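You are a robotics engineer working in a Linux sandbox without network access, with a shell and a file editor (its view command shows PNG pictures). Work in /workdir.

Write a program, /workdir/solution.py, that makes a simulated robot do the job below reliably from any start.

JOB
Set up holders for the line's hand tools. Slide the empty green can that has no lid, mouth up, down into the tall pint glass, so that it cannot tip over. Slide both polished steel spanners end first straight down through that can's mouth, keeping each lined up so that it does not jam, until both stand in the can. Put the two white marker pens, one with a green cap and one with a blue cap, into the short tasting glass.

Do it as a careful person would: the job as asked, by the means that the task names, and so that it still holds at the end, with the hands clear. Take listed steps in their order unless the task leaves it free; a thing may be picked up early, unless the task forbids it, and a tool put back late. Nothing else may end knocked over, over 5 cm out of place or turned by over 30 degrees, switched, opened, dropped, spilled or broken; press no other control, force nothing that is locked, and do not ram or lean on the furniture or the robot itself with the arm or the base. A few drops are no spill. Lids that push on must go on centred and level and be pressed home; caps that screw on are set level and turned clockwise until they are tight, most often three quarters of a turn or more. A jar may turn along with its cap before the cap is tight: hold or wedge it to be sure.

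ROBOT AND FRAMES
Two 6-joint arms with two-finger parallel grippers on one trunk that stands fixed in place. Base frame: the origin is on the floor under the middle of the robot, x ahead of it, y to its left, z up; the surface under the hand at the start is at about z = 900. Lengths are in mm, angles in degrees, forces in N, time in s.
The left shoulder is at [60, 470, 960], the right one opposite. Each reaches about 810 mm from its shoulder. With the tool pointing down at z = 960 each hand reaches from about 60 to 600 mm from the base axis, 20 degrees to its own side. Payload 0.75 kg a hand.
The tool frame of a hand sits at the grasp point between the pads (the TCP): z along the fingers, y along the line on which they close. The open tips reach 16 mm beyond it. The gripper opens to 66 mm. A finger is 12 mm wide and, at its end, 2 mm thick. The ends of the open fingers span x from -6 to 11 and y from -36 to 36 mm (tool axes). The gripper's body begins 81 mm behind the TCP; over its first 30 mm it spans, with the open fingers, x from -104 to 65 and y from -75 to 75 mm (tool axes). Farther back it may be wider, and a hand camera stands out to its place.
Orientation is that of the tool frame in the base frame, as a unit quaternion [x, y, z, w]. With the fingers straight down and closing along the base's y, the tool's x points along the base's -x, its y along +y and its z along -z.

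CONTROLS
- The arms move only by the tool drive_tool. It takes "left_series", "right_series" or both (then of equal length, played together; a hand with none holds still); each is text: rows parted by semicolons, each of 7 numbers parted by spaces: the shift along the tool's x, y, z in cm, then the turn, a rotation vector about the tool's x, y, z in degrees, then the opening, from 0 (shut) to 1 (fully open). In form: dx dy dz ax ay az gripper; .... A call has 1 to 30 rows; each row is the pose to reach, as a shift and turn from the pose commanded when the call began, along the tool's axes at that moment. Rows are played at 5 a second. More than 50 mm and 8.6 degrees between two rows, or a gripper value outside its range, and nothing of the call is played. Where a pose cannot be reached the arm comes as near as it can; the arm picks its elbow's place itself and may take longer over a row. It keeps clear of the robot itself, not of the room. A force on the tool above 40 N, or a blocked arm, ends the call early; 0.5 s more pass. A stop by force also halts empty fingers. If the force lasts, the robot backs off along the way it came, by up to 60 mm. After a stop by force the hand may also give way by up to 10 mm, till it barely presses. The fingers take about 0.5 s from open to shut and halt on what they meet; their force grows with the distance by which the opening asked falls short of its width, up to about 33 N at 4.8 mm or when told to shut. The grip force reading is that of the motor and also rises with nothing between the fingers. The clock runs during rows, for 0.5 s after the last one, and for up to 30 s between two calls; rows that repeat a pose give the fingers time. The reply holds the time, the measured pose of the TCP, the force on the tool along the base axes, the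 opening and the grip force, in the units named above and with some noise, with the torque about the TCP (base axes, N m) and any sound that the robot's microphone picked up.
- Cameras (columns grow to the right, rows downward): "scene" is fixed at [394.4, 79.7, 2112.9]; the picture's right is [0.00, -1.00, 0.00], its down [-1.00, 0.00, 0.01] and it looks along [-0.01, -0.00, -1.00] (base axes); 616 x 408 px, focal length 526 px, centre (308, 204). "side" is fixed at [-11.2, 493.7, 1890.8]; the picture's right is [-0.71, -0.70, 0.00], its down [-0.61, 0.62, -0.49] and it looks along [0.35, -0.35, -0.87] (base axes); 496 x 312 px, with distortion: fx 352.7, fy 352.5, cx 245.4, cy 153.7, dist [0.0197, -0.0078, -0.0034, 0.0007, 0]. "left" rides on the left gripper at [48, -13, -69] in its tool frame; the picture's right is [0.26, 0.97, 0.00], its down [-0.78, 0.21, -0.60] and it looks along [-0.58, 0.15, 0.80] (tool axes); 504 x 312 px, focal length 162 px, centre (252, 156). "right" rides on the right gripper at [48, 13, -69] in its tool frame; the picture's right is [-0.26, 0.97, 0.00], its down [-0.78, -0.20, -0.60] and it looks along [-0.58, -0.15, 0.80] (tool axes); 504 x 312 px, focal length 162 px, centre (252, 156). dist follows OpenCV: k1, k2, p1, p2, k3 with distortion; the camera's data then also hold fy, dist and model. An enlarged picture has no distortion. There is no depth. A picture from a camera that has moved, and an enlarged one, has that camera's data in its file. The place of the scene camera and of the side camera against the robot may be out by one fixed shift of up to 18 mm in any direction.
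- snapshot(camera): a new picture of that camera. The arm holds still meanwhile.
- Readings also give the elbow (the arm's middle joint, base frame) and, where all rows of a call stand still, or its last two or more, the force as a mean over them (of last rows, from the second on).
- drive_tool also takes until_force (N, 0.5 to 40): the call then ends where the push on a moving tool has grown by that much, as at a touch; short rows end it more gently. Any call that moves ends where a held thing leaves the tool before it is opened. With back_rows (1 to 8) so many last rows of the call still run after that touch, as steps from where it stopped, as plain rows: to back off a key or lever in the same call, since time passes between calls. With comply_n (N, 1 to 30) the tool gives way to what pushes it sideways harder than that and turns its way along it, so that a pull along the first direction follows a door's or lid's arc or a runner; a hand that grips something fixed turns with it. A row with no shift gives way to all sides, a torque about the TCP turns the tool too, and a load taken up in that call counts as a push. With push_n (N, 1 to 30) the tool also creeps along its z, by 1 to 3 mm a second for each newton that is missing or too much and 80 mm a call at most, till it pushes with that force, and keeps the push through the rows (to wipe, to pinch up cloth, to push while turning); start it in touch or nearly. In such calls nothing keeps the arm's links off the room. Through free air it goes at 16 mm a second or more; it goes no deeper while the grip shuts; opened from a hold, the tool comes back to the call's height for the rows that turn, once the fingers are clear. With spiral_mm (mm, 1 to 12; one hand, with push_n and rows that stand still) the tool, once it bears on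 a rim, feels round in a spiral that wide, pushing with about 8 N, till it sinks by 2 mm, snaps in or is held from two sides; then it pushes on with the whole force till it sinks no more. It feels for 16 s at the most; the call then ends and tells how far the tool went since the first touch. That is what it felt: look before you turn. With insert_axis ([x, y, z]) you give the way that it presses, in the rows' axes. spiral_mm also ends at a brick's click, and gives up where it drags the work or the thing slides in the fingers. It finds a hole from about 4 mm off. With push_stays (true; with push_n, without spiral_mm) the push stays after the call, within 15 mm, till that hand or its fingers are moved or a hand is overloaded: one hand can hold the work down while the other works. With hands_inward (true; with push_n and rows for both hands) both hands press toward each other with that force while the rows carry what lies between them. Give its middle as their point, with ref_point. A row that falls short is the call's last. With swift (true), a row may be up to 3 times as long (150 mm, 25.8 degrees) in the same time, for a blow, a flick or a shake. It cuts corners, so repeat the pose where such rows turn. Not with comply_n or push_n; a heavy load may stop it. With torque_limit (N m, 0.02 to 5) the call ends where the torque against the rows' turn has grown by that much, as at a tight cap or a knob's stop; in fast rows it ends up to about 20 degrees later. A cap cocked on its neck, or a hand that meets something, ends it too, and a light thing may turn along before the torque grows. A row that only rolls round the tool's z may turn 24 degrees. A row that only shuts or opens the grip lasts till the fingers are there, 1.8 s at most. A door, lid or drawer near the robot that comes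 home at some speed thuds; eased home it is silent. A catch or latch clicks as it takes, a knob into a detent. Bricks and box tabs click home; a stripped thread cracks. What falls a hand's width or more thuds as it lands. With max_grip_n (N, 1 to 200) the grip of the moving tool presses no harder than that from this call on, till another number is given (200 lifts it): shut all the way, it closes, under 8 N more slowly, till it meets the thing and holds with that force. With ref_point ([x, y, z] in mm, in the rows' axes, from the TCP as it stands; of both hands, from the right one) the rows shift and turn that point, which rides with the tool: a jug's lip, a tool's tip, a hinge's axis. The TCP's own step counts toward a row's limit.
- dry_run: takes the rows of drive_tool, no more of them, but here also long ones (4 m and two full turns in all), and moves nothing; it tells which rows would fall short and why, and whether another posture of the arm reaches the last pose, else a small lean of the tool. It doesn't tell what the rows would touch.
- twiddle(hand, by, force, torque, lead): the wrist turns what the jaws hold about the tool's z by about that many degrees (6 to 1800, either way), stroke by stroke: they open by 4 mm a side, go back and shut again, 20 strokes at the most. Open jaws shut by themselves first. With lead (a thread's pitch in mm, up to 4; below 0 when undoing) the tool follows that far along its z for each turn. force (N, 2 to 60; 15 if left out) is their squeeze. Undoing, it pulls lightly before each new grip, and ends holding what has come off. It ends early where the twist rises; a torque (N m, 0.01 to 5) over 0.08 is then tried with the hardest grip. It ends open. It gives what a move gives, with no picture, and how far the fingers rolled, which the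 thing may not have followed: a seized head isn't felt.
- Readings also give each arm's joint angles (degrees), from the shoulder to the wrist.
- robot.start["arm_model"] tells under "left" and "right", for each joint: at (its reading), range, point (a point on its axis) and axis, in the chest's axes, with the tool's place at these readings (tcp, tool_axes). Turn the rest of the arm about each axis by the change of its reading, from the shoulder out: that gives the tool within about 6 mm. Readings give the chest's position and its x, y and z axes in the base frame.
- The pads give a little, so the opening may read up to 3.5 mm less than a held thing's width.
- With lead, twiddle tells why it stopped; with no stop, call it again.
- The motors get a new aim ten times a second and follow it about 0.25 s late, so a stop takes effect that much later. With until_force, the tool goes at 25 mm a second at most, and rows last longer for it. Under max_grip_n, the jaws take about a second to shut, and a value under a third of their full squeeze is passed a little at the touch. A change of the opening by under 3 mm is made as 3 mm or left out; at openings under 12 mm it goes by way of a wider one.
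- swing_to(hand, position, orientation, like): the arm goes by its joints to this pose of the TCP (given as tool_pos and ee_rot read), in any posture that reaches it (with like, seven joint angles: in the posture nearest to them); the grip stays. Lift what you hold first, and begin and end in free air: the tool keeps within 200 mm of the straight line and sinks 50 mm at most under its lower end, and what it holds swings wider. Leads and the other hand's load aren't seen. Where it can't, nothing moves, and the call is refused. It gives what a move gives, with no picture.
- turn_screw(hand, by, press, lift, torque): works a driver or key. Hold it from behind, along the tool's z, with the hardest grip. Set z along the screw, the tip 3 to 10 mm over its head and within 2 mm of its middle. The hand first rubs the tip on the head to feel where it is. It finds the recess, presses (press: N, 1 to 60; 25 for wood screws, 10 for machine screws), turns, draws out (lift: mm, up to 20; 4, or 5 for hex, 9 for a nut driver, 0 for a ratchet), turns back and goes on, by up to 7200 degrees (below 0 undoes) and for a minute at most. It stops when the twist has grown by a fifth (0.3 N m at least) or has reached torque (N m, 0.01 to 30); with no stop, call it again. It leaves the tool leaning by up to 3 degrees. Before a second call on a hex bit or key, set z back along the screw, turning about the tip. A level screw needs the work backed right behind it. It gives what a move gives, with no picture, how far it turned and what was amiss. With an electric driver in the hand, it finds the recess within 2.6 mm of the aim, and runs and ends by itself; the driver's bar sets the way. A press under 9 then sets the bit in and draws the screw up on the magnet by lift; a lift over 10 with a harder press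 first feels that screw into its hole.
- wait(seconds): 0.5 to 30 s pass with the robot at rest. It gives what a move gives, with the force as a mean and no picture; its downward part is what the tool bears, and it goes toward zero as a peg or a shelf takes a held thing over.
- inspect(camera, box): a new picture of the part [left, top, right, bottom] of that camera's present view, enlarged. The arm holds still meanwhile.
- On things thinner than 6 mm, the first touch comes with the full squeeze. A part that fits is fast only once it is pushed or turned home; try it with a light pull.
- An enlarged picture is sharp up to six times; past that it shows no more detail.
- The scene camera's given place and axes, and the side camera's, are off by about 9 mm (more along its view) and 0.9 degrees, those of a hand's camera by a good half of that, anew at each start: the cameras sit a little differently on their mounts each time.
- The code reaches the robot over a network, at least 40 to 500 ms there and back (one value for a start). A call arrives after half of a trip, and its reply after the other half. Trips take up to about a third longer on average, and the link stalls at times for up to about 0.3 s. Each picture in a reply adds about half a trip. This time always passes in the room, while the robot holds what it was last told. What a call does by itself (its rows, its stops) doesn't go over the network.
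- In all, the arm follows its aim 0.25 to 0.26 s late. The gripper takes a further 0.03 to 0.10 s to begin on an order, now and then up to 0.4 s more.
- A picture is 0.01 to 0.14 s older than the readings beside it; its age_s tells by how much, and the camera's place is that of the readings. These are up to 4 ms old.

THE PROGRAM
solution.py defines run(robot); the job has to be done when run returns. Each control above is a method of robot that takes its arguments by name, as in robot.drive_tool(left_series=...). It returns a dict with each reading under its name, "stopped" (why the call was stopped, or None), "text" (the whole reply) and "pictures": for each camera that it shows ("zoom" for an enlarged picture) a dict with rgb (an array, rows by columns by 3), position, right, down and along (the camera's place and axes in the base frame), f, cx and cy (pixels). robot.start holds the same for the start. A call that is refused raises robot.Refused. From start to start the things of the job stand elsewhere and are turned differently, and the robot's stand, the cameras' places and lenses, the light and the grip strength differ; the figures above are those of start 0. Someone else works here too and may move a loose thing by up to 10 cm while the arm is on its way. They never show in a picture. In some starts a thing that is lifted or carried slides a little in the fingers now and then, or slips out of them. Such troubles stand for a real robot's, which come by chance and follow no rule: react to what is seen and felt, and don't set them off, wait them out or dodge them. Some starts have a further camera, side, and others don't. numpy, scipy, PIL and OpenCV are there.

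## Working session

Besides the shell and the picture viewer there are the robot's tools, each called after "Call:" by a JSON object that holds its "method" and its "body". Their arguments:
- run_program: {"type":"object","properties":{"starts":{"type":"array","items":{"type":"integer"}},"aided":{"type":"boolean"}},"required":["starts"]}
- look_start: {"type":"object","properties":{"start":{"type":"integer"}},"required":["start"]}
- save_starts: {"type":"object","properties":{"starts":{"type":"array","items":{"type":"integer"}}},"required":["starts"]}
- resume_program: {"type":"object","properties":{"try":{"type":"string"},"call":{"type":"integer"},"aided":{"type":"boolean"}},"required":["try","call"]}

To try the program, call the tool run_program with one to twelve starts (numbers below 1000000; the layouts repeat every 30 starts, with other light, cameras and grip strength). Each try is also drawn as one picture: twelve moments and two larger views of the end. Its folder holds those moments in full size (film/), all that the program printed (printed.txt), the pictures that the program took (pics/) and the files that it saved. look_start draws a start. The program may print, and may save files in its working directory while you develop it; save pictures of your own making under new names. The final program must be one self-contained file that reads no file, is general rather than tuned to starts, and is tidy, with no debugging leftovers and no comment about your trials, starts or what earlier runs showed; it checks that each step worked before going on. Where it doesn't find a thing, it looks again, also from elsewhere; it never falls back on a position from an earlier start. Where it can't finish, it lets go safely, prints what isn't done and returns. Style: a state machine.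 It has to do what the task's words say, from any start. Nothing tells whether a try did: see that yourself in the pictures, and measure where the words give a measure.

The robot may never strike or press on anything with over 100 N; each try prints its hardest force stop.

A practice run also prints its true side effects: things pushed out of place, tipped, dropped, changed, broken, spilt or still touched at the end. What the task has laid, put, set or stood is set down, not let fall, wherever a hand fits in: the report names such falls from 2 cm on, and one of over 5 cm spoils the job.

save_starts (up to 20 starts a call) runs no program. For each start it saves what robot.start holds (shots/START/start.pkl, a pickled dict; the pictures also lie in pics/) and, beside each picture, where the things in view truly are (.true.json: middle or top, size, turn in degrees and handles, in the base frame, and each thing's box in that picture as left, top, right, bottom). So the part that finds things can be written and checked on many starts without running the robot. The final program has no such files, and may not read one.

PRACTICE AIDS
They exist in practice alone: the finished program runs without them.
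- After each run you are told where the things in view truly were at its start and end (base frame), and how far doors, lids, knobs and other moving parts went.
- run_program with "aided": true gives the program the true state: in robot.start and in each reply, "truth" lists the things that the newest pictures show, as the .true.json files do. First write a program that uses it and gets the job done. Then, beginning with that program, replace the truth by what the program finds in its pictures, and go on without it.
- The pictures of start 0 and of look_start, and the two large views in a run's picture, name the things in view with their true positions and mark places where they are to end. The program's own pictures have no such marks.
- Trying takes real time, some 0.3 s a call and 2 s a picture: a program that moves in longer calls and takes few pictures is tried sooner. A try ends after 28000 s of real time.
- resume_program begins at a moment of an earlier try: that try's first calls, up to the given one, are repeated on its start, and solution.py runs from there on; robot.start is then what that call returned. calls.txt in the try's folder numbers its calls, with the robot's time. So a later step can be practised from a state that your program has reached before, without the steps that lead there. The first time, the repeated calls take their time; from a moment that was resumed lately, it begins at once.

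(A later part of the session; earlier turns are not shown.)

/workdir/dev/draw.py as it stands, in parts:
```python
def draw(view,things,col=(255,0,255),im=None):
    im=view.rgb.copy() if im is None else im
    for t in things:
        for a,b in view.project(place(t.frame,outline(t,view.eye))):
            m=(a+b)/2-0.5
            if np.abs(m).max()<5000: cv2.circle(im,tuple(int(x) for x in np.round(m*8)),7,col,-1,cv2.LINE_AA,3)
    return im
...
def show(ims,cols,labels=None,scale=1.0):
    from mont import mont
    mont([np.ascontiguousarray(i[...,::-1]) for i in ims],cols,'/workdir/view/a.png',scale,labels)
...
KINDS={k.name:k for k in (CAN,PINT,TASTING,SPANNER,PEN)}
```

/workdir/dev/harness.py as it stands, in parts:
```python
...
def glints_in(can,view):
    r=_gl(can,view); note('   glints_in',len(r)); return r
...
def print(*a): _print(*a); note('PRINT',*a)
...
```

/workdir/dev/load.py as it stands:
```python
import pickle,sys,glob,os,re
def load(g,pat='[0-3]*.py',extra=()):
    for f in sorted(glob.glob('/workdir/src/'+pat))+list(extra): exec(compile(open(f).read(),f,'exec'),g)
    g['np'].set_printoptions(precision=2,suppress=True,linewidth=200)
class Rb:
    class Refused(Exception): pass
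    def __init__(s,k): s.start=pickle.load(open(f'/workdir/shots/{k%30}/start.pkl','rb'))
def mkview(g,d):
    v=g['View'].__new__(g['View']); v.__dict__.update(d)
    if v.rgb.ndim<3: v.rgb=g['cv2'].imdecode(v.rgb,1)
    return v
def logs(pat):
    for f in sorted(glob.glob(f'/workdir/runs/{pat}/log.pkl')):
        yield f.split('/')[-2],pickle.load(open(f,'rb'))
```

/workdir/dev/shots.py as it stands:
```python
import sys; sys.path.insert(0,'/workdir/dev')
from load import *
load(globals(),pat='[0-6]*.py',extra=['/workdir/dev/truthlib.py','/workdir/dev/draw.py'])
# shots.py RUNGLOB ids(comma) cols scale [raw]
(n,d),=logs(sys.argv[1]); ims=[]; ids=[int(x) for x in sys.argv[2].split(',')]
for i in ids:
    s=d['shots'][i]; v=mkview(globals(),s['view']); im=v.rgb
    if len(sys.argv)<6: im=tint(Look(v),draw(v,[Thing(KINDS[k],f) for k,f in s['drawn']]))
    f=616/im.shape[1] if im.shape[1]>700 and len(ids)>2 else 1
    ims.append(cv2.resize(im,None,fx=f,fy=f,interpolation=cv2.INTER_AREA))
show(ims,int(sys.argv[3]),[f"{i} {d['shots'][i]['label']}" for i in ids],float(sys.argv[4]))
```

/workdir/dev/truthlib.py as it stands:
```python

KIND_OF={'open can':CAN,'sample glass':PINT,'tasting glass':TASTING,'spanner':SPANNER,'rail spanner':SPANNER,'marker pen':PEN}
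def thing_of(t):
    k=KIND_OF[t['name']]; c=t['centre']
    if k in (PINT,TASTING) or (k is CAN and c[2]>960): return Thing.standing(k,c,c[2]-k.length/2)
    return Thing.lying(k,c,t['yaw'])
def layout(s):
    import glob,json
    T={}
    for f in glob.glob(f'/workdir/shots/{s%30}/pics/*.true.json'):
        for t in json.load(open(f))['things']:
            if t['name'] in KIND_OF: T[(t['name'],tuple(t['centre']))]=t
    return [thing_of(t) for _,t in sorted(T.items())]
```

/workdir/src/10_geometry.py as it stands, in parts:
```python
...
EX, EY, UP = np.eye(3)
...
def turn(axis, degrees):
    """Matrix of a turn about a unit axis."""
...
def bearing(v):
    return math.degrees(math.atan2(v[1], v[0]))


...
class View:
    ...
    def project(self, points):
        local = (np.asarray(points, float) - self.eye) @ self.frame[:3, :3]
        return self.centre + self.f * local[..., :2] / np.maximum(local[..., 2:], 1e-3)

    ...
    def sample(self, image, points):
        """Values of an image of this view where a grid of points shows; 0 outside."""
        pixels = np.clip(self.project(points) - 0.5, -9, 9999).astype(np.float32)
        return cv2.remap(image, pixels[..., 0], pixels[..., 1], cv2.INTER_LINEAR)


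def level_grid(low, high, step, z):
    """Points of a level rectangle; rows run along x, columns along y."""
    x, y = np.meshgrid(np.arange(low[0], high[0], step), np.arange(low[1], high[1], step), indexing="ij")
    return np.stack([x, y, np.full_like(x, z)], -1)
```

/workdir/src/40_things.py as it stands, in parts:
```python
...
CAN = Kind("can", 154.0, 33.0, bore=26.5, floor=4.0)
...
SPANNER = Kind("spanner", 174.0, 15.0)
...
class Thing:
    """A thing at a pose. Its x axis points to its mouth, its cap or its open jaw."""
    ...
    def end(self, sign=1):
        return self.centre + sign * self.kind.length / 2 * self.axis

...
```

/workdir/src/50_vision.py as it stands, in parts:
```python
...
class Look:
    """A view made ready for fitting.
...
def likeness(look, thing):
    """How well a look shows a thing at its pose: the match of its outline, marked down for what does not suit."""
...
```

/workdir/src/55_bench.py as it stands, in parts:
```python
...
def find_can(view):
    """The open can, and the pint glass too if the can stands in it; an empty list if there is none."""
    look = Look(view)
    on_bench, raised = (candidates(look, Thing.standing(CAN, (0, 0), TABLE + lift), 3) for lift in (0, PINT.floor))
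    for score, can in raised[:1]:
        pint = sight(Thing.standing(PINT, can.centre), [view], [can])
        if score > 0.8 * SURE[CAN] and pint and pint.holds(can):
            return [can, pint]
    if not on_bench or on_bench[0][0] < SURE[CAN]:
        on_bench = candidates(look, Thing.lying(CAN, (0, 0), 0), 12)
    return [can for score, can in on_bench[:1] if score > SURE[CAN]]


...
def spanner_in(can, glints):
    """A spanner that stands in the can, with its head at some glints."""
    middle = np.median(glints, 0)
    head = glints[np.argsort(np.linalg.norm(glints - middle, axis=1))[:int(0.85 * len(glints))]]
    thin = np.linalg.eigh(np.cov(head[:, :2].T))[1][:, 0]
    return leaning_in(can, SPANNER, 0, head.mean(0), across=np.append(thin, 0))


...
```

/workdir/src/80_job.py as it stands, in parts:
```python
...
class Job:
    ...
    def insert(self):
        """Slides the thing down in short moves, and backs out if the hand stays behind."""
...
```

```bash
cd /workdir; python3 dev/shots.py 024_start17 9,10,11,47,48,58,59,61,62 3 0.8 raw; cp view/a.png view/b.png; cat > dev/spot.py <<'EOF'
"""spot.py RUN id kind : crops round the drawn things of a kind in a mosaic"""
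import sys; sys.path.insert(0,'/workdir/dev')
from heldtest import *
ims=[];lab=[]
for arg in sys.argv[1:]:
    run,i,k=arg.split(':'); (n,d),=logs(run); s=d['shots'][int(i)]; v=mkview(globals(),s['view'])
    for t in [Thing(KINDS[a],f) for a,f in s['drawn'] if a.startswith(k)]:
        if t.upright and not t.kind.bore: continue
        u,w=v.project(t.centre).astype(int); im=cv2.copyMakeBorder(draw(v,[t]),150,150,150,150,0)
        ims.append(im[w:w+300,u:u+300]); lab.append(f'{arg[4:]} {likeness(Look(v),t):.2f}')
show(ims,5,lab,1.0)
EOF
python3 dev/spot.py 024_start25:42:spa
```

```text
(no output)
```

View /workdir/view/b.png

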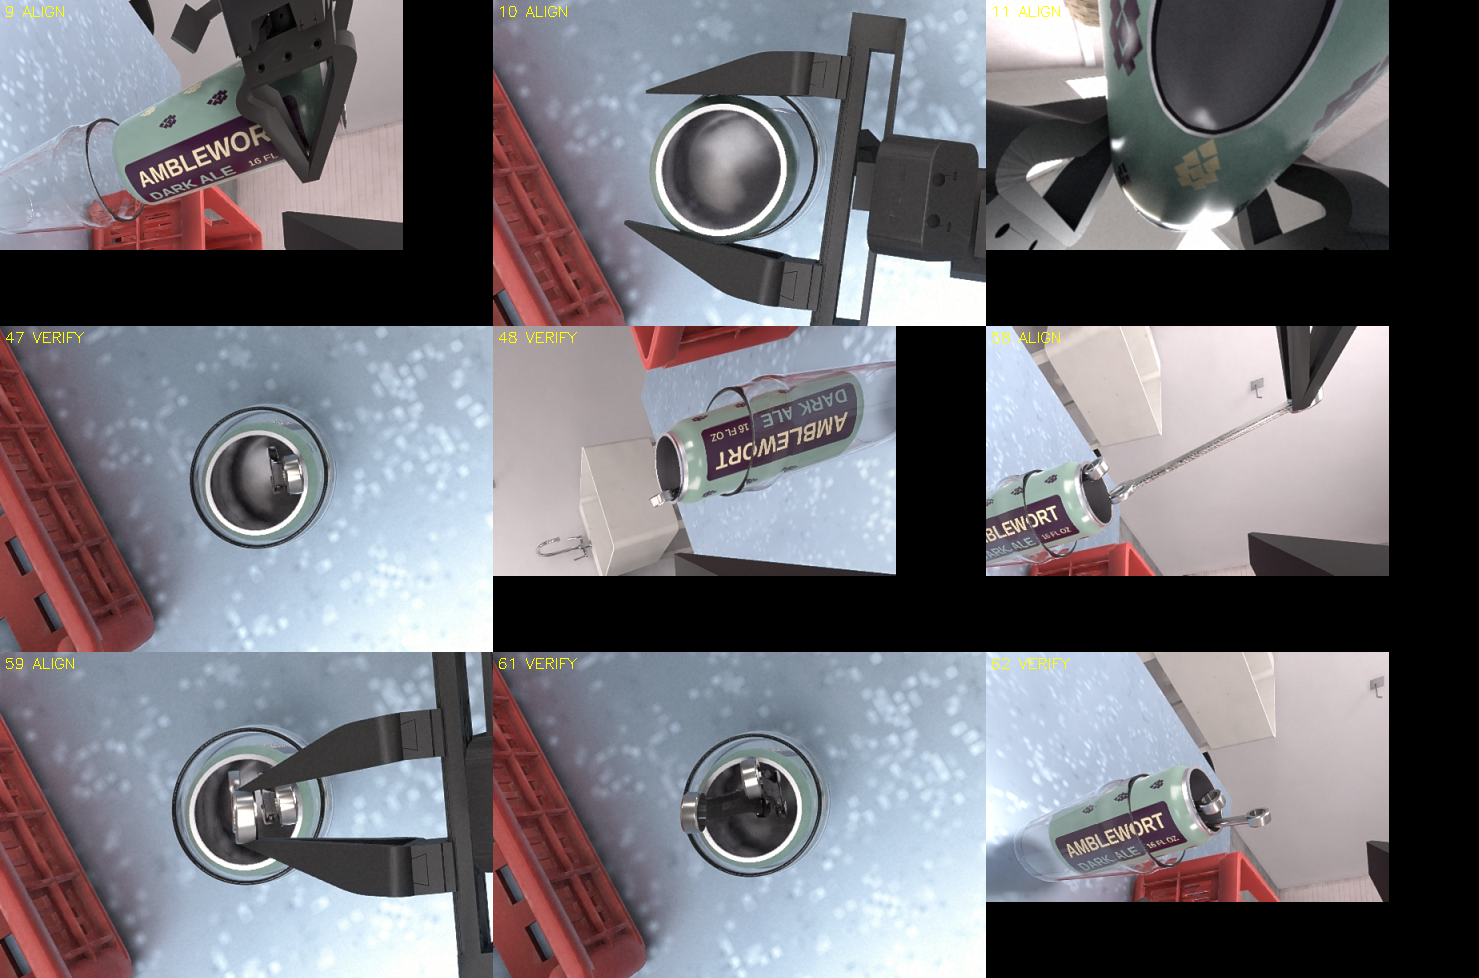

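View /workdir/view/a.png

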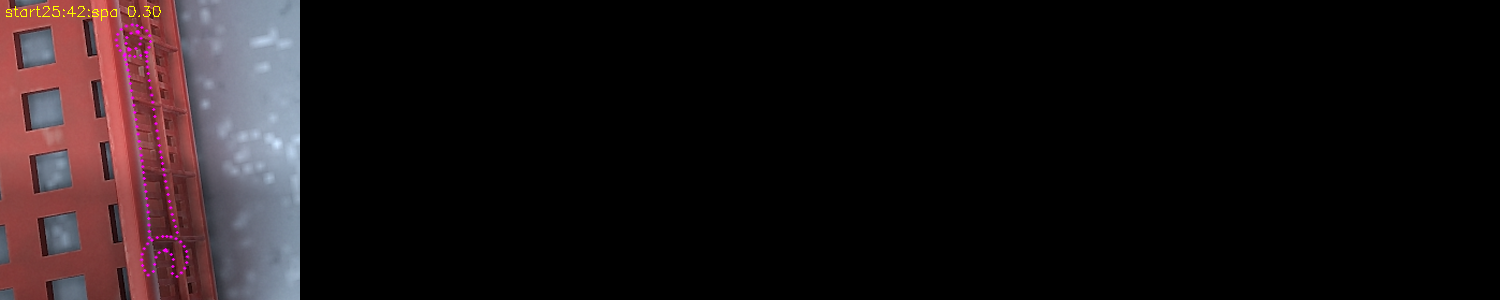

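```bash
cd /workdir; cat > dev/rest.py <<'EOF'
"""where spanners come to rest: head and foot in the frame (away from the worker, to its left)"""
import sys; sys.path.insert(0,'/workdir/dev')
from heldtest import *
ims=[];lab=[]
for n,d in logs(sys.argv[1]):
    ch=[l for l in d['log'] if 'CHOOSE spanner' in l]
    for c in d['calls']:
        if c['state']=='VERIFY' and c['name']=='sight' and c['res'] and c['res'][0][0]=='can':
            can=Thing(CAN,c['res'][0][1]); s=d['shots'][c['ids'][0]]; view=mkview(globals(),s['view'])
            sp=[t for t in s['truth'] if KIND_OF.get(t['name']) is SPANNER and t['centre'][2]>1000]
            if len(sp)!=1: continue
            l=[l for l in ch if int(l.split()[0])<s['n']][-1]; side=1 if 'left' in l else -1
            tc=np.array([t['centre'] for t in s['truth'] if t['name']=='open can'][0]); g=glints_in(can,view)
            if len(g)<20: print(n,'no glints'); continue
            R=turn(UP,bearing(can.centre-[60,470*side,0])); est=spanner_in(can,g)
            centre=np.array(sp[0]['centre'])-tc+can.centre; head=est.top-10*est.axis; foot=centre+(centre-head)*87/77
            print(n,' '.join(l.split()[4:9]),'head',((head-can.end())@R)[:2].round(),'foot',((foot-can.foot)@R)[:2].round(),'z',sp[0]['centre'][2],'glints',len(g))
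            grid=can.end()+(level_grid([-40,-40],[40,40],0.5,0)*[-1,-1,1])@R.T
            ims.append(view.sample(view.rgb,grid)); lab.append(n[9:])
show(ims,9,lab,1.0)
EOF
python3 dev/rest.py '02[34]*'
```

```text
023_start2 left top -1 pitch 82 head [-15.  -5.] foot [5. 2.] z 1036.0 glints 152
023_start4 left top -1 pitch 90 head [-19.  11.] foot [ -0. -14.] z 1036.0 glints 157
023_start5 left top -1 pitch 82 head [19. -7.] foot [ 1. -4.] z 1038.0 glints 228
023_start7 left top -1 pitch 82 head [20.  1.] foot [5. 0.] z 1038.0 glints 266
024_start10 left top -1 pitch 82 head [17. -5.] foot [12. -2.] z 1037.0 glints 140
024_start11 left top -1 pitch 82 head [ -2. -17.] foot [5. 1.] z 1036.0 glints 366
024_start12 left top -1 pitch 82 head [18. -9.] foot [ 7. -1.] z 1036.0 glints 452
024_start13 left top -1 pitch 82 head [20. -5.] foot [ 8. -3.] z 1038.0 glints 311
024_start14 left top -1 pitch 82 head [ 11. -15.] foot [9. 2.] z 1036.0 glints 361
024_start15 left top -1 pitch 82 head [19. -8.] foot [5. 0.] z 1038.0 glints 234
024_start16 left top -1 pitch 82 head [ 17. -10.] foot [ 8. -1.] z 1037.0 glints 354
024_start17 left top -1 pitch 90 head [-17.  -5.] foot [-2.  2.] z 1037.0 glints 389
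024_start21 left top -1 pitch 90 head [-7. -1.] foot [37. -5.] z 1036.0 glints 497
024_start25 left top -1 pitch 90 head [11. -4.] foot [14.  4.] z 1037.0 glints 426
024_start8 left top 1 pitch 82 head [-15.  -7.] foot [2. 3.] z 1037.0 glints 397
024_start9 left top -1 pitch 82 head [16. -2.] foot [11.  4.] z 1037.0 glints 409
```

View /workdir/view/a.png

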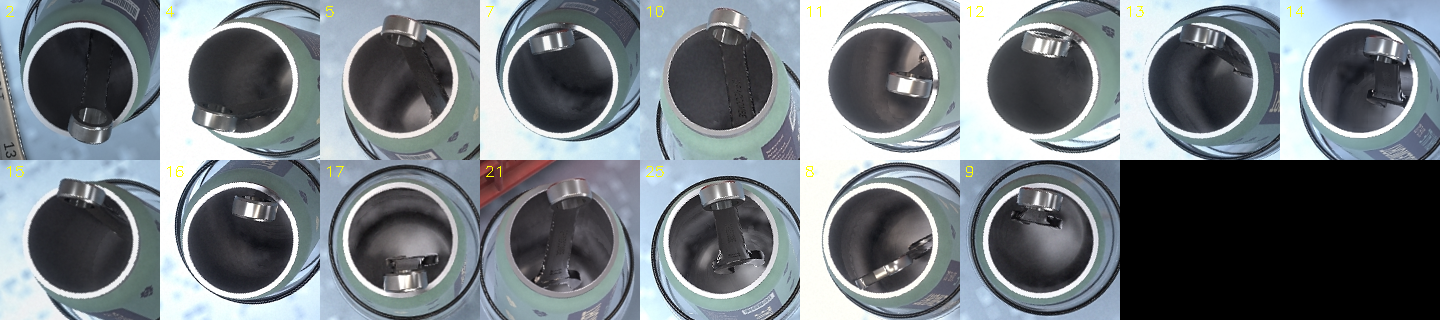

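```bash
cd /workdir; f(){ awk -v a=$2 -v b=$3 '$1>=a && $1<=b' runs/024_start$1/log.txt | grep -v "nested\| sight \[.*\] \(can\|pin\|tas\) m" | sed 's/  */ /g; s/stopped in row.*hand)://; s/; the commanded.*//' | cut -c1-140; }; f 9 140 330; echo; f 12 125 300
```

```text
 144 269.1 search 17 [('tas', 0.77), ('pen', 0.62), ('pen', 0.58), ('spa', 0.59), ('spa', 0.54), ('pin', 0.57), ('can', 0.5)] missing []
 144 269.1 SURVEY 
 144 269.1 CHOOSE spanner left top -1 pitch 82 cost 0.1
 147 284.2 sight [18] spa m[0.49] d[-1. -0.3 0. ] a0 true-est [ 8.6 -6.7 -0.5] tilt 1
 154 295.9 sight [19] NONE spanner
 155 295.9 sight [20] NONE spanner
 155 295.9 PRINT approach: the spanner is no longer where it was
 155 295.9 APPROACH miss [-0.7 -0.2 -0.8] op 40.1
 158 302.8 RECOVER 
 169 309.3 sight [21] NONE spanner
 169 309.3 search 21 [('tas', 0.76), ('pen', 0.62), ('pen', 0.59), ('spa', 0.54), ('pin', 0.57), ('can', 0.5), ('spa', 0.56)] missing []
 169 309.3 SURVEY 
 169 309.3 CHOOSE spanner left top -1 pitch 82 cost 0.1
 172 328.0 sight [22] spa m[0.43] d[-1.2 -0.9 0. ] a0 true-est [ 7.9 -3.3 -0.5] tilt 1
 177 336.2 sight [23] spa m[0.41] d[-0.1 0.2 0. ] a0 true-est [ 8. -3.5 -0.5] tilt 1
 179 341.1 APPROACH miss [-0.9 -0.1 -2.2] op 40.3
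 181 346.9 GRASP miss [-0.7 -1. -0.9] op 18.0
 186 366.1 CARRY 
 190 369.3 sight_held [24, 25, 26] spa m[0.3, 0.21, 0.4] d[-0.6 1.8 2.2] a2 true-est [ 9.8 -10.9 -1.7] tilt 91
 199 382.1 sight_held [27, 28, 29] spa m[0.37, 0.2, 0.48] d[ 1.2 1.1 -0.2] a2 true-est [ 8.6 -10.4 1.1] tilt 93
 205 389.6 sight_held [30, 31, 32] spa m[0.3, 0.2, 0.5] d[0.5 1.2 0.2] a1 true-est [ 8.9 -10.1 0.2] tilt 89
 215 403.6 sight_held [33, 34, 35] spa m[0.29, 0.28, 0.44] d[-0.8 1.5 2.2] a3 true-est [ 9.6 -10.3 -1.8] tilt 91
 220 409.4 sight_held [36, 37, 38] spa m[0.38, 0.19, 0.5] d[ 1.6 0.6 -0.9] a2 true-est [ 7.5 -9.4 1.8] tilt 93
 229 422.2 sight_held [39, 40, 41] spa m[0.28, 0.24, 0.45] d[0.4 1.2 1.7] a1 true-est [ 8.9 -10.3 -0.4] tilt 90
 236 431.4 sight_held [42, 43, 44] spa m[0.32, 0.17, 0.49] d[ 1.6 1.1 -0.8] a2 true-est [ 7.4 -10.4 2. ] tilt 91
 238 435.5 PRINT spanner: it does not come into line
 239 437.3 ALIGN 
 243 451.1 CARRY 
 247 454.4 sight_held [45, 46, 47] spa m[0.41, 0.1, 0.43] d[ 1.5 0.3 -0.1] a1 true-est [ 7.8 -8.8 1. ] tilt 90
 256 466.8 sight_held [48, 49, 50] spa m[0.42, 0.2, 0.45] d[ 2.4 0.9 -1.2] a2 true-est [ 6.8 -9.8 2.2] tilt 90
 261 472.9 sight_held [51, 52, 53] spa m[0.41, 0.16, 0.43] d[2.2 0.3 0.2] a1 true-est [ 7.6 -8.9 0.9] tilt 90
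 261 472.9 ALIGN 
 276 506.9 INSERT lags [3, 1, 0, 1, 1, -1, 5, 3, 1, -1, 1, 1, 0, -1, -1] op 18.0 miss [-0.9 -1.7 -1.1]
 279 514.2 RELEASE 
 283 520.5 glints_in 409
 283 520.5 VERIFY 
 294 528.3 search 56 [('tas', 0.76), ('pen', 0.62), ('pen', 0.59), ('pin', 0.57), ('spa', 0.56), ('can', 0.47)] missing []
 294 528.3 SURVEY 
 294 528.3 CHOOSE spanner left top -1 pitch 90 cost 0.0
 297 544.3 sight [57] spa m[0.48] d[-1. -1.2 0. ] a0 true-est [ 8. -6. -0.5] tilt 1
 303 554.2 sight [58] spa m[0.44] d[-0.2 0.5 0. ] a0 true-est [ 8.2 -6.5 -0.5] tilt 1
 305 559.1 APPROACH miss [-1. -0.3 -1.9] op 40.1
 307 565.3 GRASP miss [-1.5 -0.1 -2.2] op 18.0
 312 582.8 CARRY 
 316 586.0 sight_held [59, 60, 61] spa m[0.36, 0.21, 0.4] d[ 1.6 -0.2 -0.3] a1 true-est [ 7.8 -10.1 0. ] tilt 92
 323 594.9 sight_held [62, 63, 64] spa m[0.33, 0.11, 0.42] d[0. 0.2 0.7] a1 true-est [ 8.9 -9.8 -0.7] tilt 90
 328 600.5 sight_held [65, 66, 67] spa m[0.32, 0.16, 0.43] d[ 2.3 0.1 -1.2] a1 true-est [ 7.1 -9.4 0.7] tilt 92

 127 201.8 RELEASE 
 131 207.9 VERIFY 
 142 214.7 search 14 [('tas', 0.74), ('pen', 0.72), ('pen', 0.48), ('spa', 0.56), ('spa', 0.46), ('pin', 0.43), ('can', 0.38)] missing []
 142 214.7 SURVEY 
 142 214.7 CHOOSE spanner left top -1 pitch 82 cost 0.1
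 145 223.4 sight [15] spa m[0.57] d[0.4 0.4 0. ] a0 true-est [-4. 4.1 -0.5] tilt 1
 153 233.8 sight [16] spa m[0.51] d[0. 0.1 0. ] a0 true-est [-4.1 4. -0.5] tilt 1
 155 237.5 APPROACH miss [-1.4 -0.5 -1.8] op 40.0
 157 242.7 GRASP miss [ 0.4 -0.1 -0.7] op 18.2
 162 259.8 CARRY 
 166 261.2 sight_held [17, 18, 19] spa m[0.33, 0.45, 0.58] d[ 0.3 -1.3 -4.8] a2 true-est [-3.3 3.8 1.4] tilt 92
 174 268.7 sight_held [20, 21, 22] spa m[0.31, 0.47, 0.48] d[ 0.4 -0.8 -4.4] a2 true-est [-3.3 4.3 1.4] tilt 90
 180 274.1 sight_held [23, 24, 25] spa m[0.34, 0.41, 0.55] d[ 0.3 -1.2 -4.4] a2 true-est [-3.5 3.9 0.8] tilt 90
 180 274.1 ALIGN 
 195 302.5 INSERT lags [0, 1, 1, 0, 1, 0, 0, -1, 0, -1, -1, -1, -1, 0, 1] op 18.0 miss [1.4 0.3 0.7]
 198 308.4 RELEASE 
 202 314.1 glints_in 452
 202 314.1 VERIFY 
 213 321.0 search 28 [('tas', 0.74), ('pen', 0.72), ('pen', 0.48), ('spa', 0.46), ('pin', 0.45), ('can', 0.31), ('spa', 0.38)] missing []
 213 321.0 SURVEY 
 213 321.0 CHOOSE spanner left top -1 pitch 82 cost 0.1
 216 332.8 sight [29] spa m[0.48] d[-0.4 0.5 0. ] a1 true-est [-3.1 2.2 -0.5] tilt 1
 222 340.4 sight [30] spa m[0.46] d[-0.3 -0.2 0. ] a0 true-est [-2.8 2.4 -0.5] tilt 1
 226 347.1 APPROACH miss [-1.1 -1.1 -2.7] op 40.1
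 227 347.9 STOP drive_tool  the force on the tool passed its limit at 40 N (the readings are from after the stop)
 227 347.9 PRINT grasp: the left arm was stopped:  the force on the tool passed its limit at 40 N (the readings are from after the stop)
 227 347.9 GRASP miss [ 0.7 1.2 -2.9] op 18.0
 234 357.4 RECOVER 
 245 363.4 search 31 [('tas', 0.74), ('pen', 0.72), ('pen', 0.48), ('pin', 0.49), ('spa', 0.38), ('spa', 0.46), ('can', 0.31)] missing []
 245 363.4 SURVEY 
 245 363.4 CHOOSE spanner left top -1 pitch 82 cost 0.1
 248 373.0 sight [32] spa m[0.47] d[-0.7 -0. 0. ] a1 true-est [-3. 2.5 -0.5] tilt 1
 252 377.9 sight [33] spa m[0.47] d[-0.2 -0.2 0. ] a1 true-est [-2.9 2.7 -0.5] tilt 1
 256 384.4 APPROACH miss [-0.5 -0.8 -2.9] op 40.0
 257 385.2 STOP drive_tool  the force on the tool passed its limit at 40 N (the readings are from after the stop)
 257 385.2 PRINT grasp: the left arm was stopped:  the force on the tool passed its limit at 40 N (the readings are from after the stop)
 257 385.2 GRASP miss [ 2.4 2. -2.9] op 27.7
 264 394.7 RECOVER 
 275 400.7 search 34 [('tas', 0.74), ('pen', 0.72), ('pen', 0.48), ('pin', 0.45), ('spa', 0.38), ('spa', 0.47), ('can', 0.31)] missing []
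 275 400.7 SURVEY 
 275 400.7 CHOOSE spanner left top -1 pitch 82 cost 0.1
 278 410.6 sight [35] spa m[0.47] d[-0.1 0.1 0. ] a1 true-est [-3.3 2.7 -0.5] tilt 1
 281 414.1 sight [36] spa m[0.46] d[-0.6 -0.4 0. ] a0 true-est [-2.8 3.1 -0.5] tilt 1
 285 420.6 APPROACH miss [-1.7 0.2 -2.9] op 40.0
 287 425.7 GRASP miss [ 0.4 -0.5 0.6] op 18.0
 292 443.6 CARRY 
 296 444.9 sight_held [37, 38, 39] spa m[0.3, 0.44, 0.51] d[10. -6. -1.5] a10 true-est [-3.1 4.9 0.9] tilt 97
```

```bash
cd /workdir; f(){ awk -v a=$2 -v b=$3 '$1>=a && $1<=b' runs/024_start$1/log.txt | grep -v "nested\| sight \[.*\] \(can\|pin\|tas\) m\|APPROACH\|SURVEY\|STOP" | sed 's/  */ /g; s/stopped in row.*hand)://; s/; the commanded.*//; s/true-est/e/; s/sight_held/H/' | cut -c1-130; }; f 12 296 640; echo; f 11 195 470
```

```text
 296 444.9 H [37, 38, 39] spa m[0.3, 0.44, 0.51] d[10. -6. -1.5] a10 e [-3.1 4.9 0.9] tilt 97
 302 450.5 H [40, 41, 42] spa m[0.3, 0.49, 0.44] d[ 9. -4.4 -3.7] a9 e [-2.7 3.2 1.2] tilt 86
 307 454.5 H [43, 44, 45] spa m[0.29, 0.46, 0.47] d[ 9.9 -5.2 -3.8] a9 e [-3.7 3.2 1.4] tilt 87
 307 454.5 ALIGN 
 321 481.1 PRINT spanner: it met something on its way down
 324 489.0 INSERT lags [0, 1, 1, 1, 0, 0, 0, 1, 1, -1, -2, -1, -1, -14, 1, 1, 0] op 17.8 miss [ 0.2 -0.8 -0.4]
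 328 490.4 H [46, 47, 48] spa m[0.3, 0.5, 0.44] d[ 9.7 -5.5 -4.4] a6 e [-2.8 3.9 0.9] tilt 86
 333 493.8 H [49, 50, 51] spa m[0.3, 0.51, 0.38] d[10. -5.8 -3.8] a6 e [-2.9 3.4 0.6] tilt 88
 339 499.1 H [52, 53, 54] spa m[0.25, 0.5, 0.41] d[10.2 -5.3 -4.5] a6 e [-3.5 3.4 1.1] tilt 88
 339 499.1 ALIGN 
 354 527.6 INSERT lags [1, 1, -1, 0, 0, 0, -1, 0, 0, 2, 2, -1, 1, -2, -2] op 17.8 miss [ 0.6 -0.8 -2.1]
 357 533.5 RELEASE 
 361 538.6 glints_in 1001
 361 538.6 VERIFY 
 372 545.4 search 57 [('tas', 0.74), ('pen', 0.72), ('pen', 0.48), ('pin', 0.54), ('spa', 0.38), ('can', 0.28), ('spa', 0.31)] mis
 372 545.4 CHOOSE pen right top -1 pitch 90 cost 0.0
 375 558.2 sight [58] pen m[0.58] d[-1.7 -0.3 0. ] a0 e [3.4 3. 0. ] tilt 0
 381 565.8 sight [59] pen m[0.65] d[ 1.4 -0.2 0. ] a0 e [2. 3.2 0. ] tilt 0
 387 578.2 GRASP miss [ 0.2 -0. -0.5] op 15.8
 388 581.9 SOUND heard: thud
 388 581.9 PRINT carry: the right arm was stopped:  the held thing left the tool
 388 581.9 CARRY 
 393 587.2 RECOVER 
 404 594.6 sight [60] NONE pen
 404 594.6 search 60 [('tas', 0.74), ('pin', 0.51), ('spa', 0.38), ('spa', 0.31), ('can', 0.28), ('pen', 0.71)] missing ['pen']
 412 602.8 search 61 [('tas', 0.49), ('pin', 0.31), ('spa', 0.06), ('spa', 0.11), ('can', 0.23), ('pen', 0.59)] missing ['pen']
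 421 602.8 search 62 [('tas', 0.74), ('pin', 0.52), ('spa', 0.38), ('spa', 0.31), ('can', 0.28), ('pen', 0.71)] missing ['pen']
 430 616.0 search 63 [('tas', 0.5), ('pin', 0.18), ('spa', 0.01), ('spa', -0.03), ('can', 0.15), ('pen', 0.17)] missing ['pen']
 439 616.0 search 64 [('tas', 0.74), ('pin', 0.52), ('spa', 0.38), ('spa', 0.31), ('can', 0.28), ('pen', 0.71)] missing ['pen']
 453 625.8 search 65 [('tas', 0.49), ('pin', 0.22), ('spa', -0.01), ('spa', 0.13), ('can', 0.1), ('pen', 0.41)] missing ['pen']
 462 625.8 search 66 [('tas', 0.74), ('pin', 0.51), ('spa', 0.37), ('spa', 0.31), ('can', 0.28), ('pen', 0.71)] missing ['pen']
 472 642.3 search 67 [('tas', 0.0), ('pin', 0.0), ('spa', 0.06), ('spa', 0.11), ('can', 0.0), ('pen', 0.44)] missing ['pen']
 481 642.3 search 68 [('tas', 0.74), ('pin', 0.52), ('spa', 0.38), ('spa', 0.3), ('can', 0.28), ('pen', 0.71)] missing ['pen']
 490 656.0 search 69 [('tas', 0.47), ('pin', 0.0), ('spa', 0.05), ('spa', -0.0), ('can', 0.0), ('pen', 0.37)] missing ['pen']
 499 656.0 search 70 [('tas', 0.74), ('pin', 0.51), ('spa', 0.38), ('spa', 0.31), ('can', 0.28), ('pen', 0.71)] missing ['pen']
 513 665.9 search 71 [('tas', 0.57), ('pin', 0.0), ('spa', 0.04), ('spa', 0.04), ('can', 0.47), ('pen', 0.57)] missing ['pen']
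 522 665.9 search 72 [('tas', 0.74), ('pin', 0.51), ('spa', 0.38), ('spa', 0.31), ('can', 0.28), ('pen', 0.71)] missing ['pen']
 524 678.4 SEARCH 
 524 678.4 CHOOSE pen left top 1 pitch 74 cost 0.5
 528 688.2 sight [73] pen m[0.64] d[ 2.3 -2.8 0. ] a0 e [-2.2 8.3 0. ] tilt 0
 536 698.6 sight [74] pen m[0.55] d[-0.8 1.2 0. ] a0 e [-1.4 7.1 0. ] tilt 0
 540 707.5 PRINT grasp: the left arm was stopped:  the held thing left the tool
 540 707.5 GRASP miss [ 1.5 -0.1 17.8] op 0.0
 545 712.9 RECOVER 
 557 722.3 search 75 [('tas', 0.74), ('pin', 0.51), ('spa', 0.38), ('spa', 0.31), ('can', 0.28), ('pen', 0.73)] missing ['pen']
 557 722.3 CHOOSE pen left top 1 pitch 74 cost 0.4
 561 736.5 sight [76] pen m[0.61] d[-0.5 0.1 0. ] a0 e [1.1 4.5 0. ] tilt 18
 569 746.9 sight [77] pen m[0.58] d[ 2. -1.6 0. ] a0 e [-0.9 6.1 0. ] tilt 18
 573 756.6 GRASP miss [-0.7 -0.2 2.8] op 19.4
 578 774.7 CARRY 
 582 776.0 H [78, 79, 80] pen m[0.64, 0.69, 0.61] d[0.2 0.8 3. ] a1 e [-0.9 4.3 -0.3] tilt 90
 589 782.9 H [81, 82, 83] pen m[0.64, 0.67, 0.63] d[0.4 1. 2.2] a0 e [-1. 3.4 1.1] tilt 89
 589 782.9 ALIGN 
 598 800.2 INSERT lags [-2, -2, 0, 0, -3, -2, -2, -1, -2] op 19.3 miss [ 0.4 -0.3 -2.3]
 601 806.1 RELEASE 
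 605 813.7 pens_in [84, 85] pen m[0.71, 0.58] top[21. 35.2 50.7] e [-1.2 3.8 1.5] tilt 85
 605 813.7 VERIFY 
 616 820.7 search 86 [('pin', 0.51), ('spa', 0.37), ('spa', 0.31), ('tas', 0.67), ('can', 0.28)] missing ['pen']
 616 820.7 CHOOSE 
 616 820.7 PRINT not done: 2 spanner(s) not in the can; 1 pen(s) not in the tasting glass
 616 820.7 FINISH 

 209 341.6 INSERT lags [-1, 1, 1, 2, 1, -1, 1, 0, 0, 1, -2, 0, 0, 0, -5] op 17.8 miss [-0.9 -2.1 -5.2]
 212 347.8 RELEASE 
 216 353.8 glints_in 366
 216 353.8 VERIFY 
 227 360.3 search 29 [('tas', 0.67), ('pen', 0.71), ('pen', 0.63), ('pin', 0.56), ('spa', 0.56), ('can', 0.3), ('spa', 0.35)] miss
 227 360.3 CHOOSE spanner left top -1 pitch 82 cost 0.1
 230 372.6 sight [30] spa m[0.54] d[ 0.2 -0. 0. ] a0 e [ 0.3 0.6 -0.5] tilt 1
 235 379.5 sight [31] spa m[0.44] d[0.4 1.6 0. ] a1 e [-0.2 -1. -0.5] tilt 1
 240 390.3 GRASP miss [-1.8 -0.5 -3.8] op 17.8
 245 406.6 CARRY 
 249 408.4 H [32, 33, 34] spa m[0.26, 0.37, 0.61] d[ 10.4 -10.6 1.2] a11 e [-3.4 -2.1 1.3] tilt 101
 258 419.4 H [35, 36, 37] spa m[0.35, 0.23, 0.47] d[ 10.5 -10.7 -2. ] a12 e [-2.7 -1.7 1.5] tilt 90
 267 430.0 H [38, 39, 40] spa m[0.44, 0.16, 0.5] d[ 11.5 -10.3 -2.5] a11 e [-4.4 -1.6 1.9] tilt 90
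 274 437.0 H [41, 42, 43] spa m[0.44, 0.08, 0.5] d[ 11.1 -10.8 -1.8] a11 e [-3.6 -1.6 0.7] tilt 90
 284 448.6 H [44, 45, 46] spa m[0.43, 0.09, 0.48] d[ 10.3 -11.4 -2.4] a11 e [-3.7 -0.9 1.7] tilt 90
 291 455.9 H [47, 48, 49] spa m[0.46, 0.08, 0.47] d[ 11.3 -11.2 -1.4] a11 e [-4.4 -0.9 0.4] tilt 89
 299 464.4 H [50, 51, 52] spa m[0.46, 0.09, 0.45] d[ 11.3 -11.2 -1.3] a11 e [-4.3 -0.9 0.8] tilt 89
 305 474.2 PRINT spanner: it does not come into line
 306 476.1 ALIGN 
 312 491.7 CARRY 
 316 493.6 H [53, 54, 55] spa m[0.61, 0.15, 0.58] d[12.9 -8.7 -1. ] a10 e [-4.2 -0.7 1.1] tilt 92
 324 502.2 H [56, 57, 58] spa m[0.64, 0.18, 0.56] d[13.1 -8.3 -0.4] a10 e [-3.8 -1.1 -0.4] tilt 91
 334 514.5 H [59, 60, 61] spa m[0.58, 0.12, 0.55] d[14.4 -7.5 -0.2] a11 e [-4.1 -0.8 0.5] tilt 91
 344 526.6 H [62, 63, 64] spa m[0.59, 0.24, 0.5] d[12.8 -9. -0.6] a11 e [-4. -1.1 0.1] tilt 90
 354 538.3 H [65, 66, 67] spa m[0.58, 0.22, 0.53] d[ 11.6 -12.4 -0.6] a12 e [-3.5 -1.3 1.4] tilt 92
 364 550.0 H [68, 69, 70] spa m[0.54, 0.28, 0.44] d[ 9.8 -17.1 3.1] a14 e [-3.9 -2.2 -1.7] tilt 92
 374 561.5 H [71, 72, 73] spa m[0.53, 0.23, 0.52] d[ 7.7 -23.1 5.4] a17 e [-3.7 -1. 1.2] tilt 92
 380 571.2 PRINT spanner: it does not come into line
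 381 573.1 ALIGN 
 385 583.9 CARRY 
 389 585.8 H [74, 75, 76] spa m[0.57, 0.39, 0.54] d[ 7.9 -24.6 4.1] a18 e [-3.8 -1.6 0.3] tilt 89
 400 599.5 H [77, 78, 79] spa m[0.45, 0.52, 0.52] d[ 9.1 -23.6 6.2] a18 e [-3. -1.3 1. ] tilt 90
 410 610.9 H [80, 81, 82] spa m[0.45, 0.53, 0.48] d[ 8.9 -23.2 5.9] a18 e [-3.2 -1.6 0.7] tilt 89
 416 616.3 H [83, 84, 85] spa m[0.46, 0.42, 0.27] d[ 13.4 -15.4 5.7] a14 e [-7.6 -9.5 0.8] tilt 90
 426 628.5 H [86, 87, 88] spa m[0.41, 0.51, 0.48] d[ 10.6 -22.3 7.1] a18 e [-3.1 -1.7 0.7] tilt 91
 435 639.1 H [89, 90, 91] spa m[0.44, 0.47, 0.5] d[ 9.1 -23. 5.9] a17 e [-2.9 -1.6 0.8] tilt 90
 445 651.2 H [92, 93, 94] spa m[0.47, 0.41, 0.5] d[ 9. -22.5 6.4] a18 e [-3. -1.6 0.3] tilt 90
 449 658.1 PRINT spanner: it does not come into line
 450 659.9 ALIGN 
 456 676.6 CARRY 
 460 678.5 H [95, 96, 97] spa m[0.41, 0.41, 0.53] d[ 8.9 -22.6 6.5] a17 e [-2.9 -1.8 0.5] tilt 90
 470 690.1 H [98, 99, 100] spa m[0.44, 0.41, 0.51] d[ 8.9 -23. 6.1] a17 e [-3.1 -1.7 0.9] tilt 90
```

```bash
cd /workdir; sed -n '385,392p' runs/024_start12/calls.txt | cut -c1-260; ls runs/024_start12/film; python3 dev/shots.py 024_start12 57,60 2 0.42; f(){ awk -v a=$2 -v b=$3 '$1>=a && $1<=b' runs/024_start$1/log.txt | grep -v "nested\| sight \[.*\] \(can\|pin\|tas\) m\|APPROACH\|SURVEY\|STOP\|search" | sed 's/  */ /g; s/stopped in row.*hand)://; s/; the commanded.*//; s/true-est/e/; s/sight_held/H/' | cut -c1-130; }; f 11 470 600
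```

```text
385 572.3 s drive_tool
386 575.2 s drive_tool
387 578.2 s drive_tool
388 581.9 s drive_tool
389 583.0 s wait
390 584.0 s wait
391 585.1 s wait
392 585.9 s swing_to
00_0s.png
01_32s.png
02_77s.png
03_114s.png
04_147s.png
05_185s.png
06_263s.png
07_332s.png
08_414s.png
09_513s.png
10_720s.png
11_822s.png
 470 690.1 H [98, 99, 100] spa m[0.44, 0.41, 0.51] d[ 8.9 -23. 6.1] a17 e [-3.1 -1.7 0.9] tilt 90
 479 700.4 H [101, 102, 103] spa m[0.42, 0.31, 0.5] d[ 9.3 -22.6 5.9] a17 e [-2.8 -1.8 0.8] tilt 90
 489 712.0 H [104, 105, 106] spa m[0.45, 0.29, 0.53] d[ 9. -22.8 6.4] a17 e [-3.2 -1.6 0.9] tilt 90
 489 712.0 ALIGN 
 490 714.3 PRINT spanner: it met something on its way down
 492 718.0 INSERT lags [-12, -2, -2] op 17.2 miss [ 1. -0.2 -1.9]
 496 720.0 H [107, 108, 109] spa m[0.47, 0.33, 0.53] d[ 9.1 -22.9 6.1] a17 e [-2.4 -1.2 0.7] tilt 91
 503 727.5 H [110, 111, 112] spa m[0.42, 0.28, 0.5] d[ 9.4 -22.1 6.2] a17 e [-3.4 -1.6 1. ] tilt 90
 513 738.7 H [113, 114, 115] spa m[0.4, 0.27, 0.5] d[ 9.5 -22.1 7. ] a17 e [-3.2 -1.1 0.2] tilt 90
 520 745.7 H [116, 117, 118] spa m[0.44, 0.28, 0.56] d[ 9.5 -21.9 5.7] a16 e [-3.5 -1.2 1.1] tilt 90
 526 751.2 H [119, 120, 121] spa m[0.44, 0.22, 0.51] d[ 9.2 -22.1 6.8] a17 e [-2.9 -1.2 1.1] tilt 91
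 536 763.0 H [122, 123, 124] spa m[0.42, 0.24, 0.58] d[ 8.8 -22.2 5.4] a16 e [-2.7 -1.2 1.2] tilt 91
 543 770.1 H [125, 126, 127] spa m[0.41, 0.18, 0.56] d[ 8.6 -22.5 6. ] a17 e [-3.1 -1.7 0.9] tilt 91
 549 779.7 PRINT spanner: it does not come into line
 550 781.6 ALIGN 
 554 793.6 CARRY 
 558 795.6 H [128, 129, 130] spa m[0.46, -0.05, 0.49] d[ 11.6 -12.2 9. ] a8 e [-3. -1.6 0.8] tilt 91
 566 805.7 H [131, 132, 133] spa m[0.46, 0.19, 0.49] d[13.3 -9. 10.1] a9 e [-3.9 -1.1 1. ] tilt 92
 572 811.5 H [134, 135, 136] spa m[0.45, 0.16, 0.45] d[12.6 -7.6 -0.4] a9 e [-2.5 -2.4 11.3] tilt 91
 578 817.1 H [137, 138, 139] spa m[0.41, 0.22, 0.43] d[12.9 -8.1 11.4] a9 e [-2.5 -1.8 -0.6] tilt 90
 586 825.9 H [140, 141, 142] spa m[0.38, 0.24, 0.51] d[12.8 -7.8 10.6] a9 e [-2.7 -1.8 0.9] tilt 91
 592 831.8 PRINT align: the spanner has slipped out of the fingers
 592 831.8 ALIGN 
 594 834.2 RECOVER 
 597 840.8 RELEASE 
```

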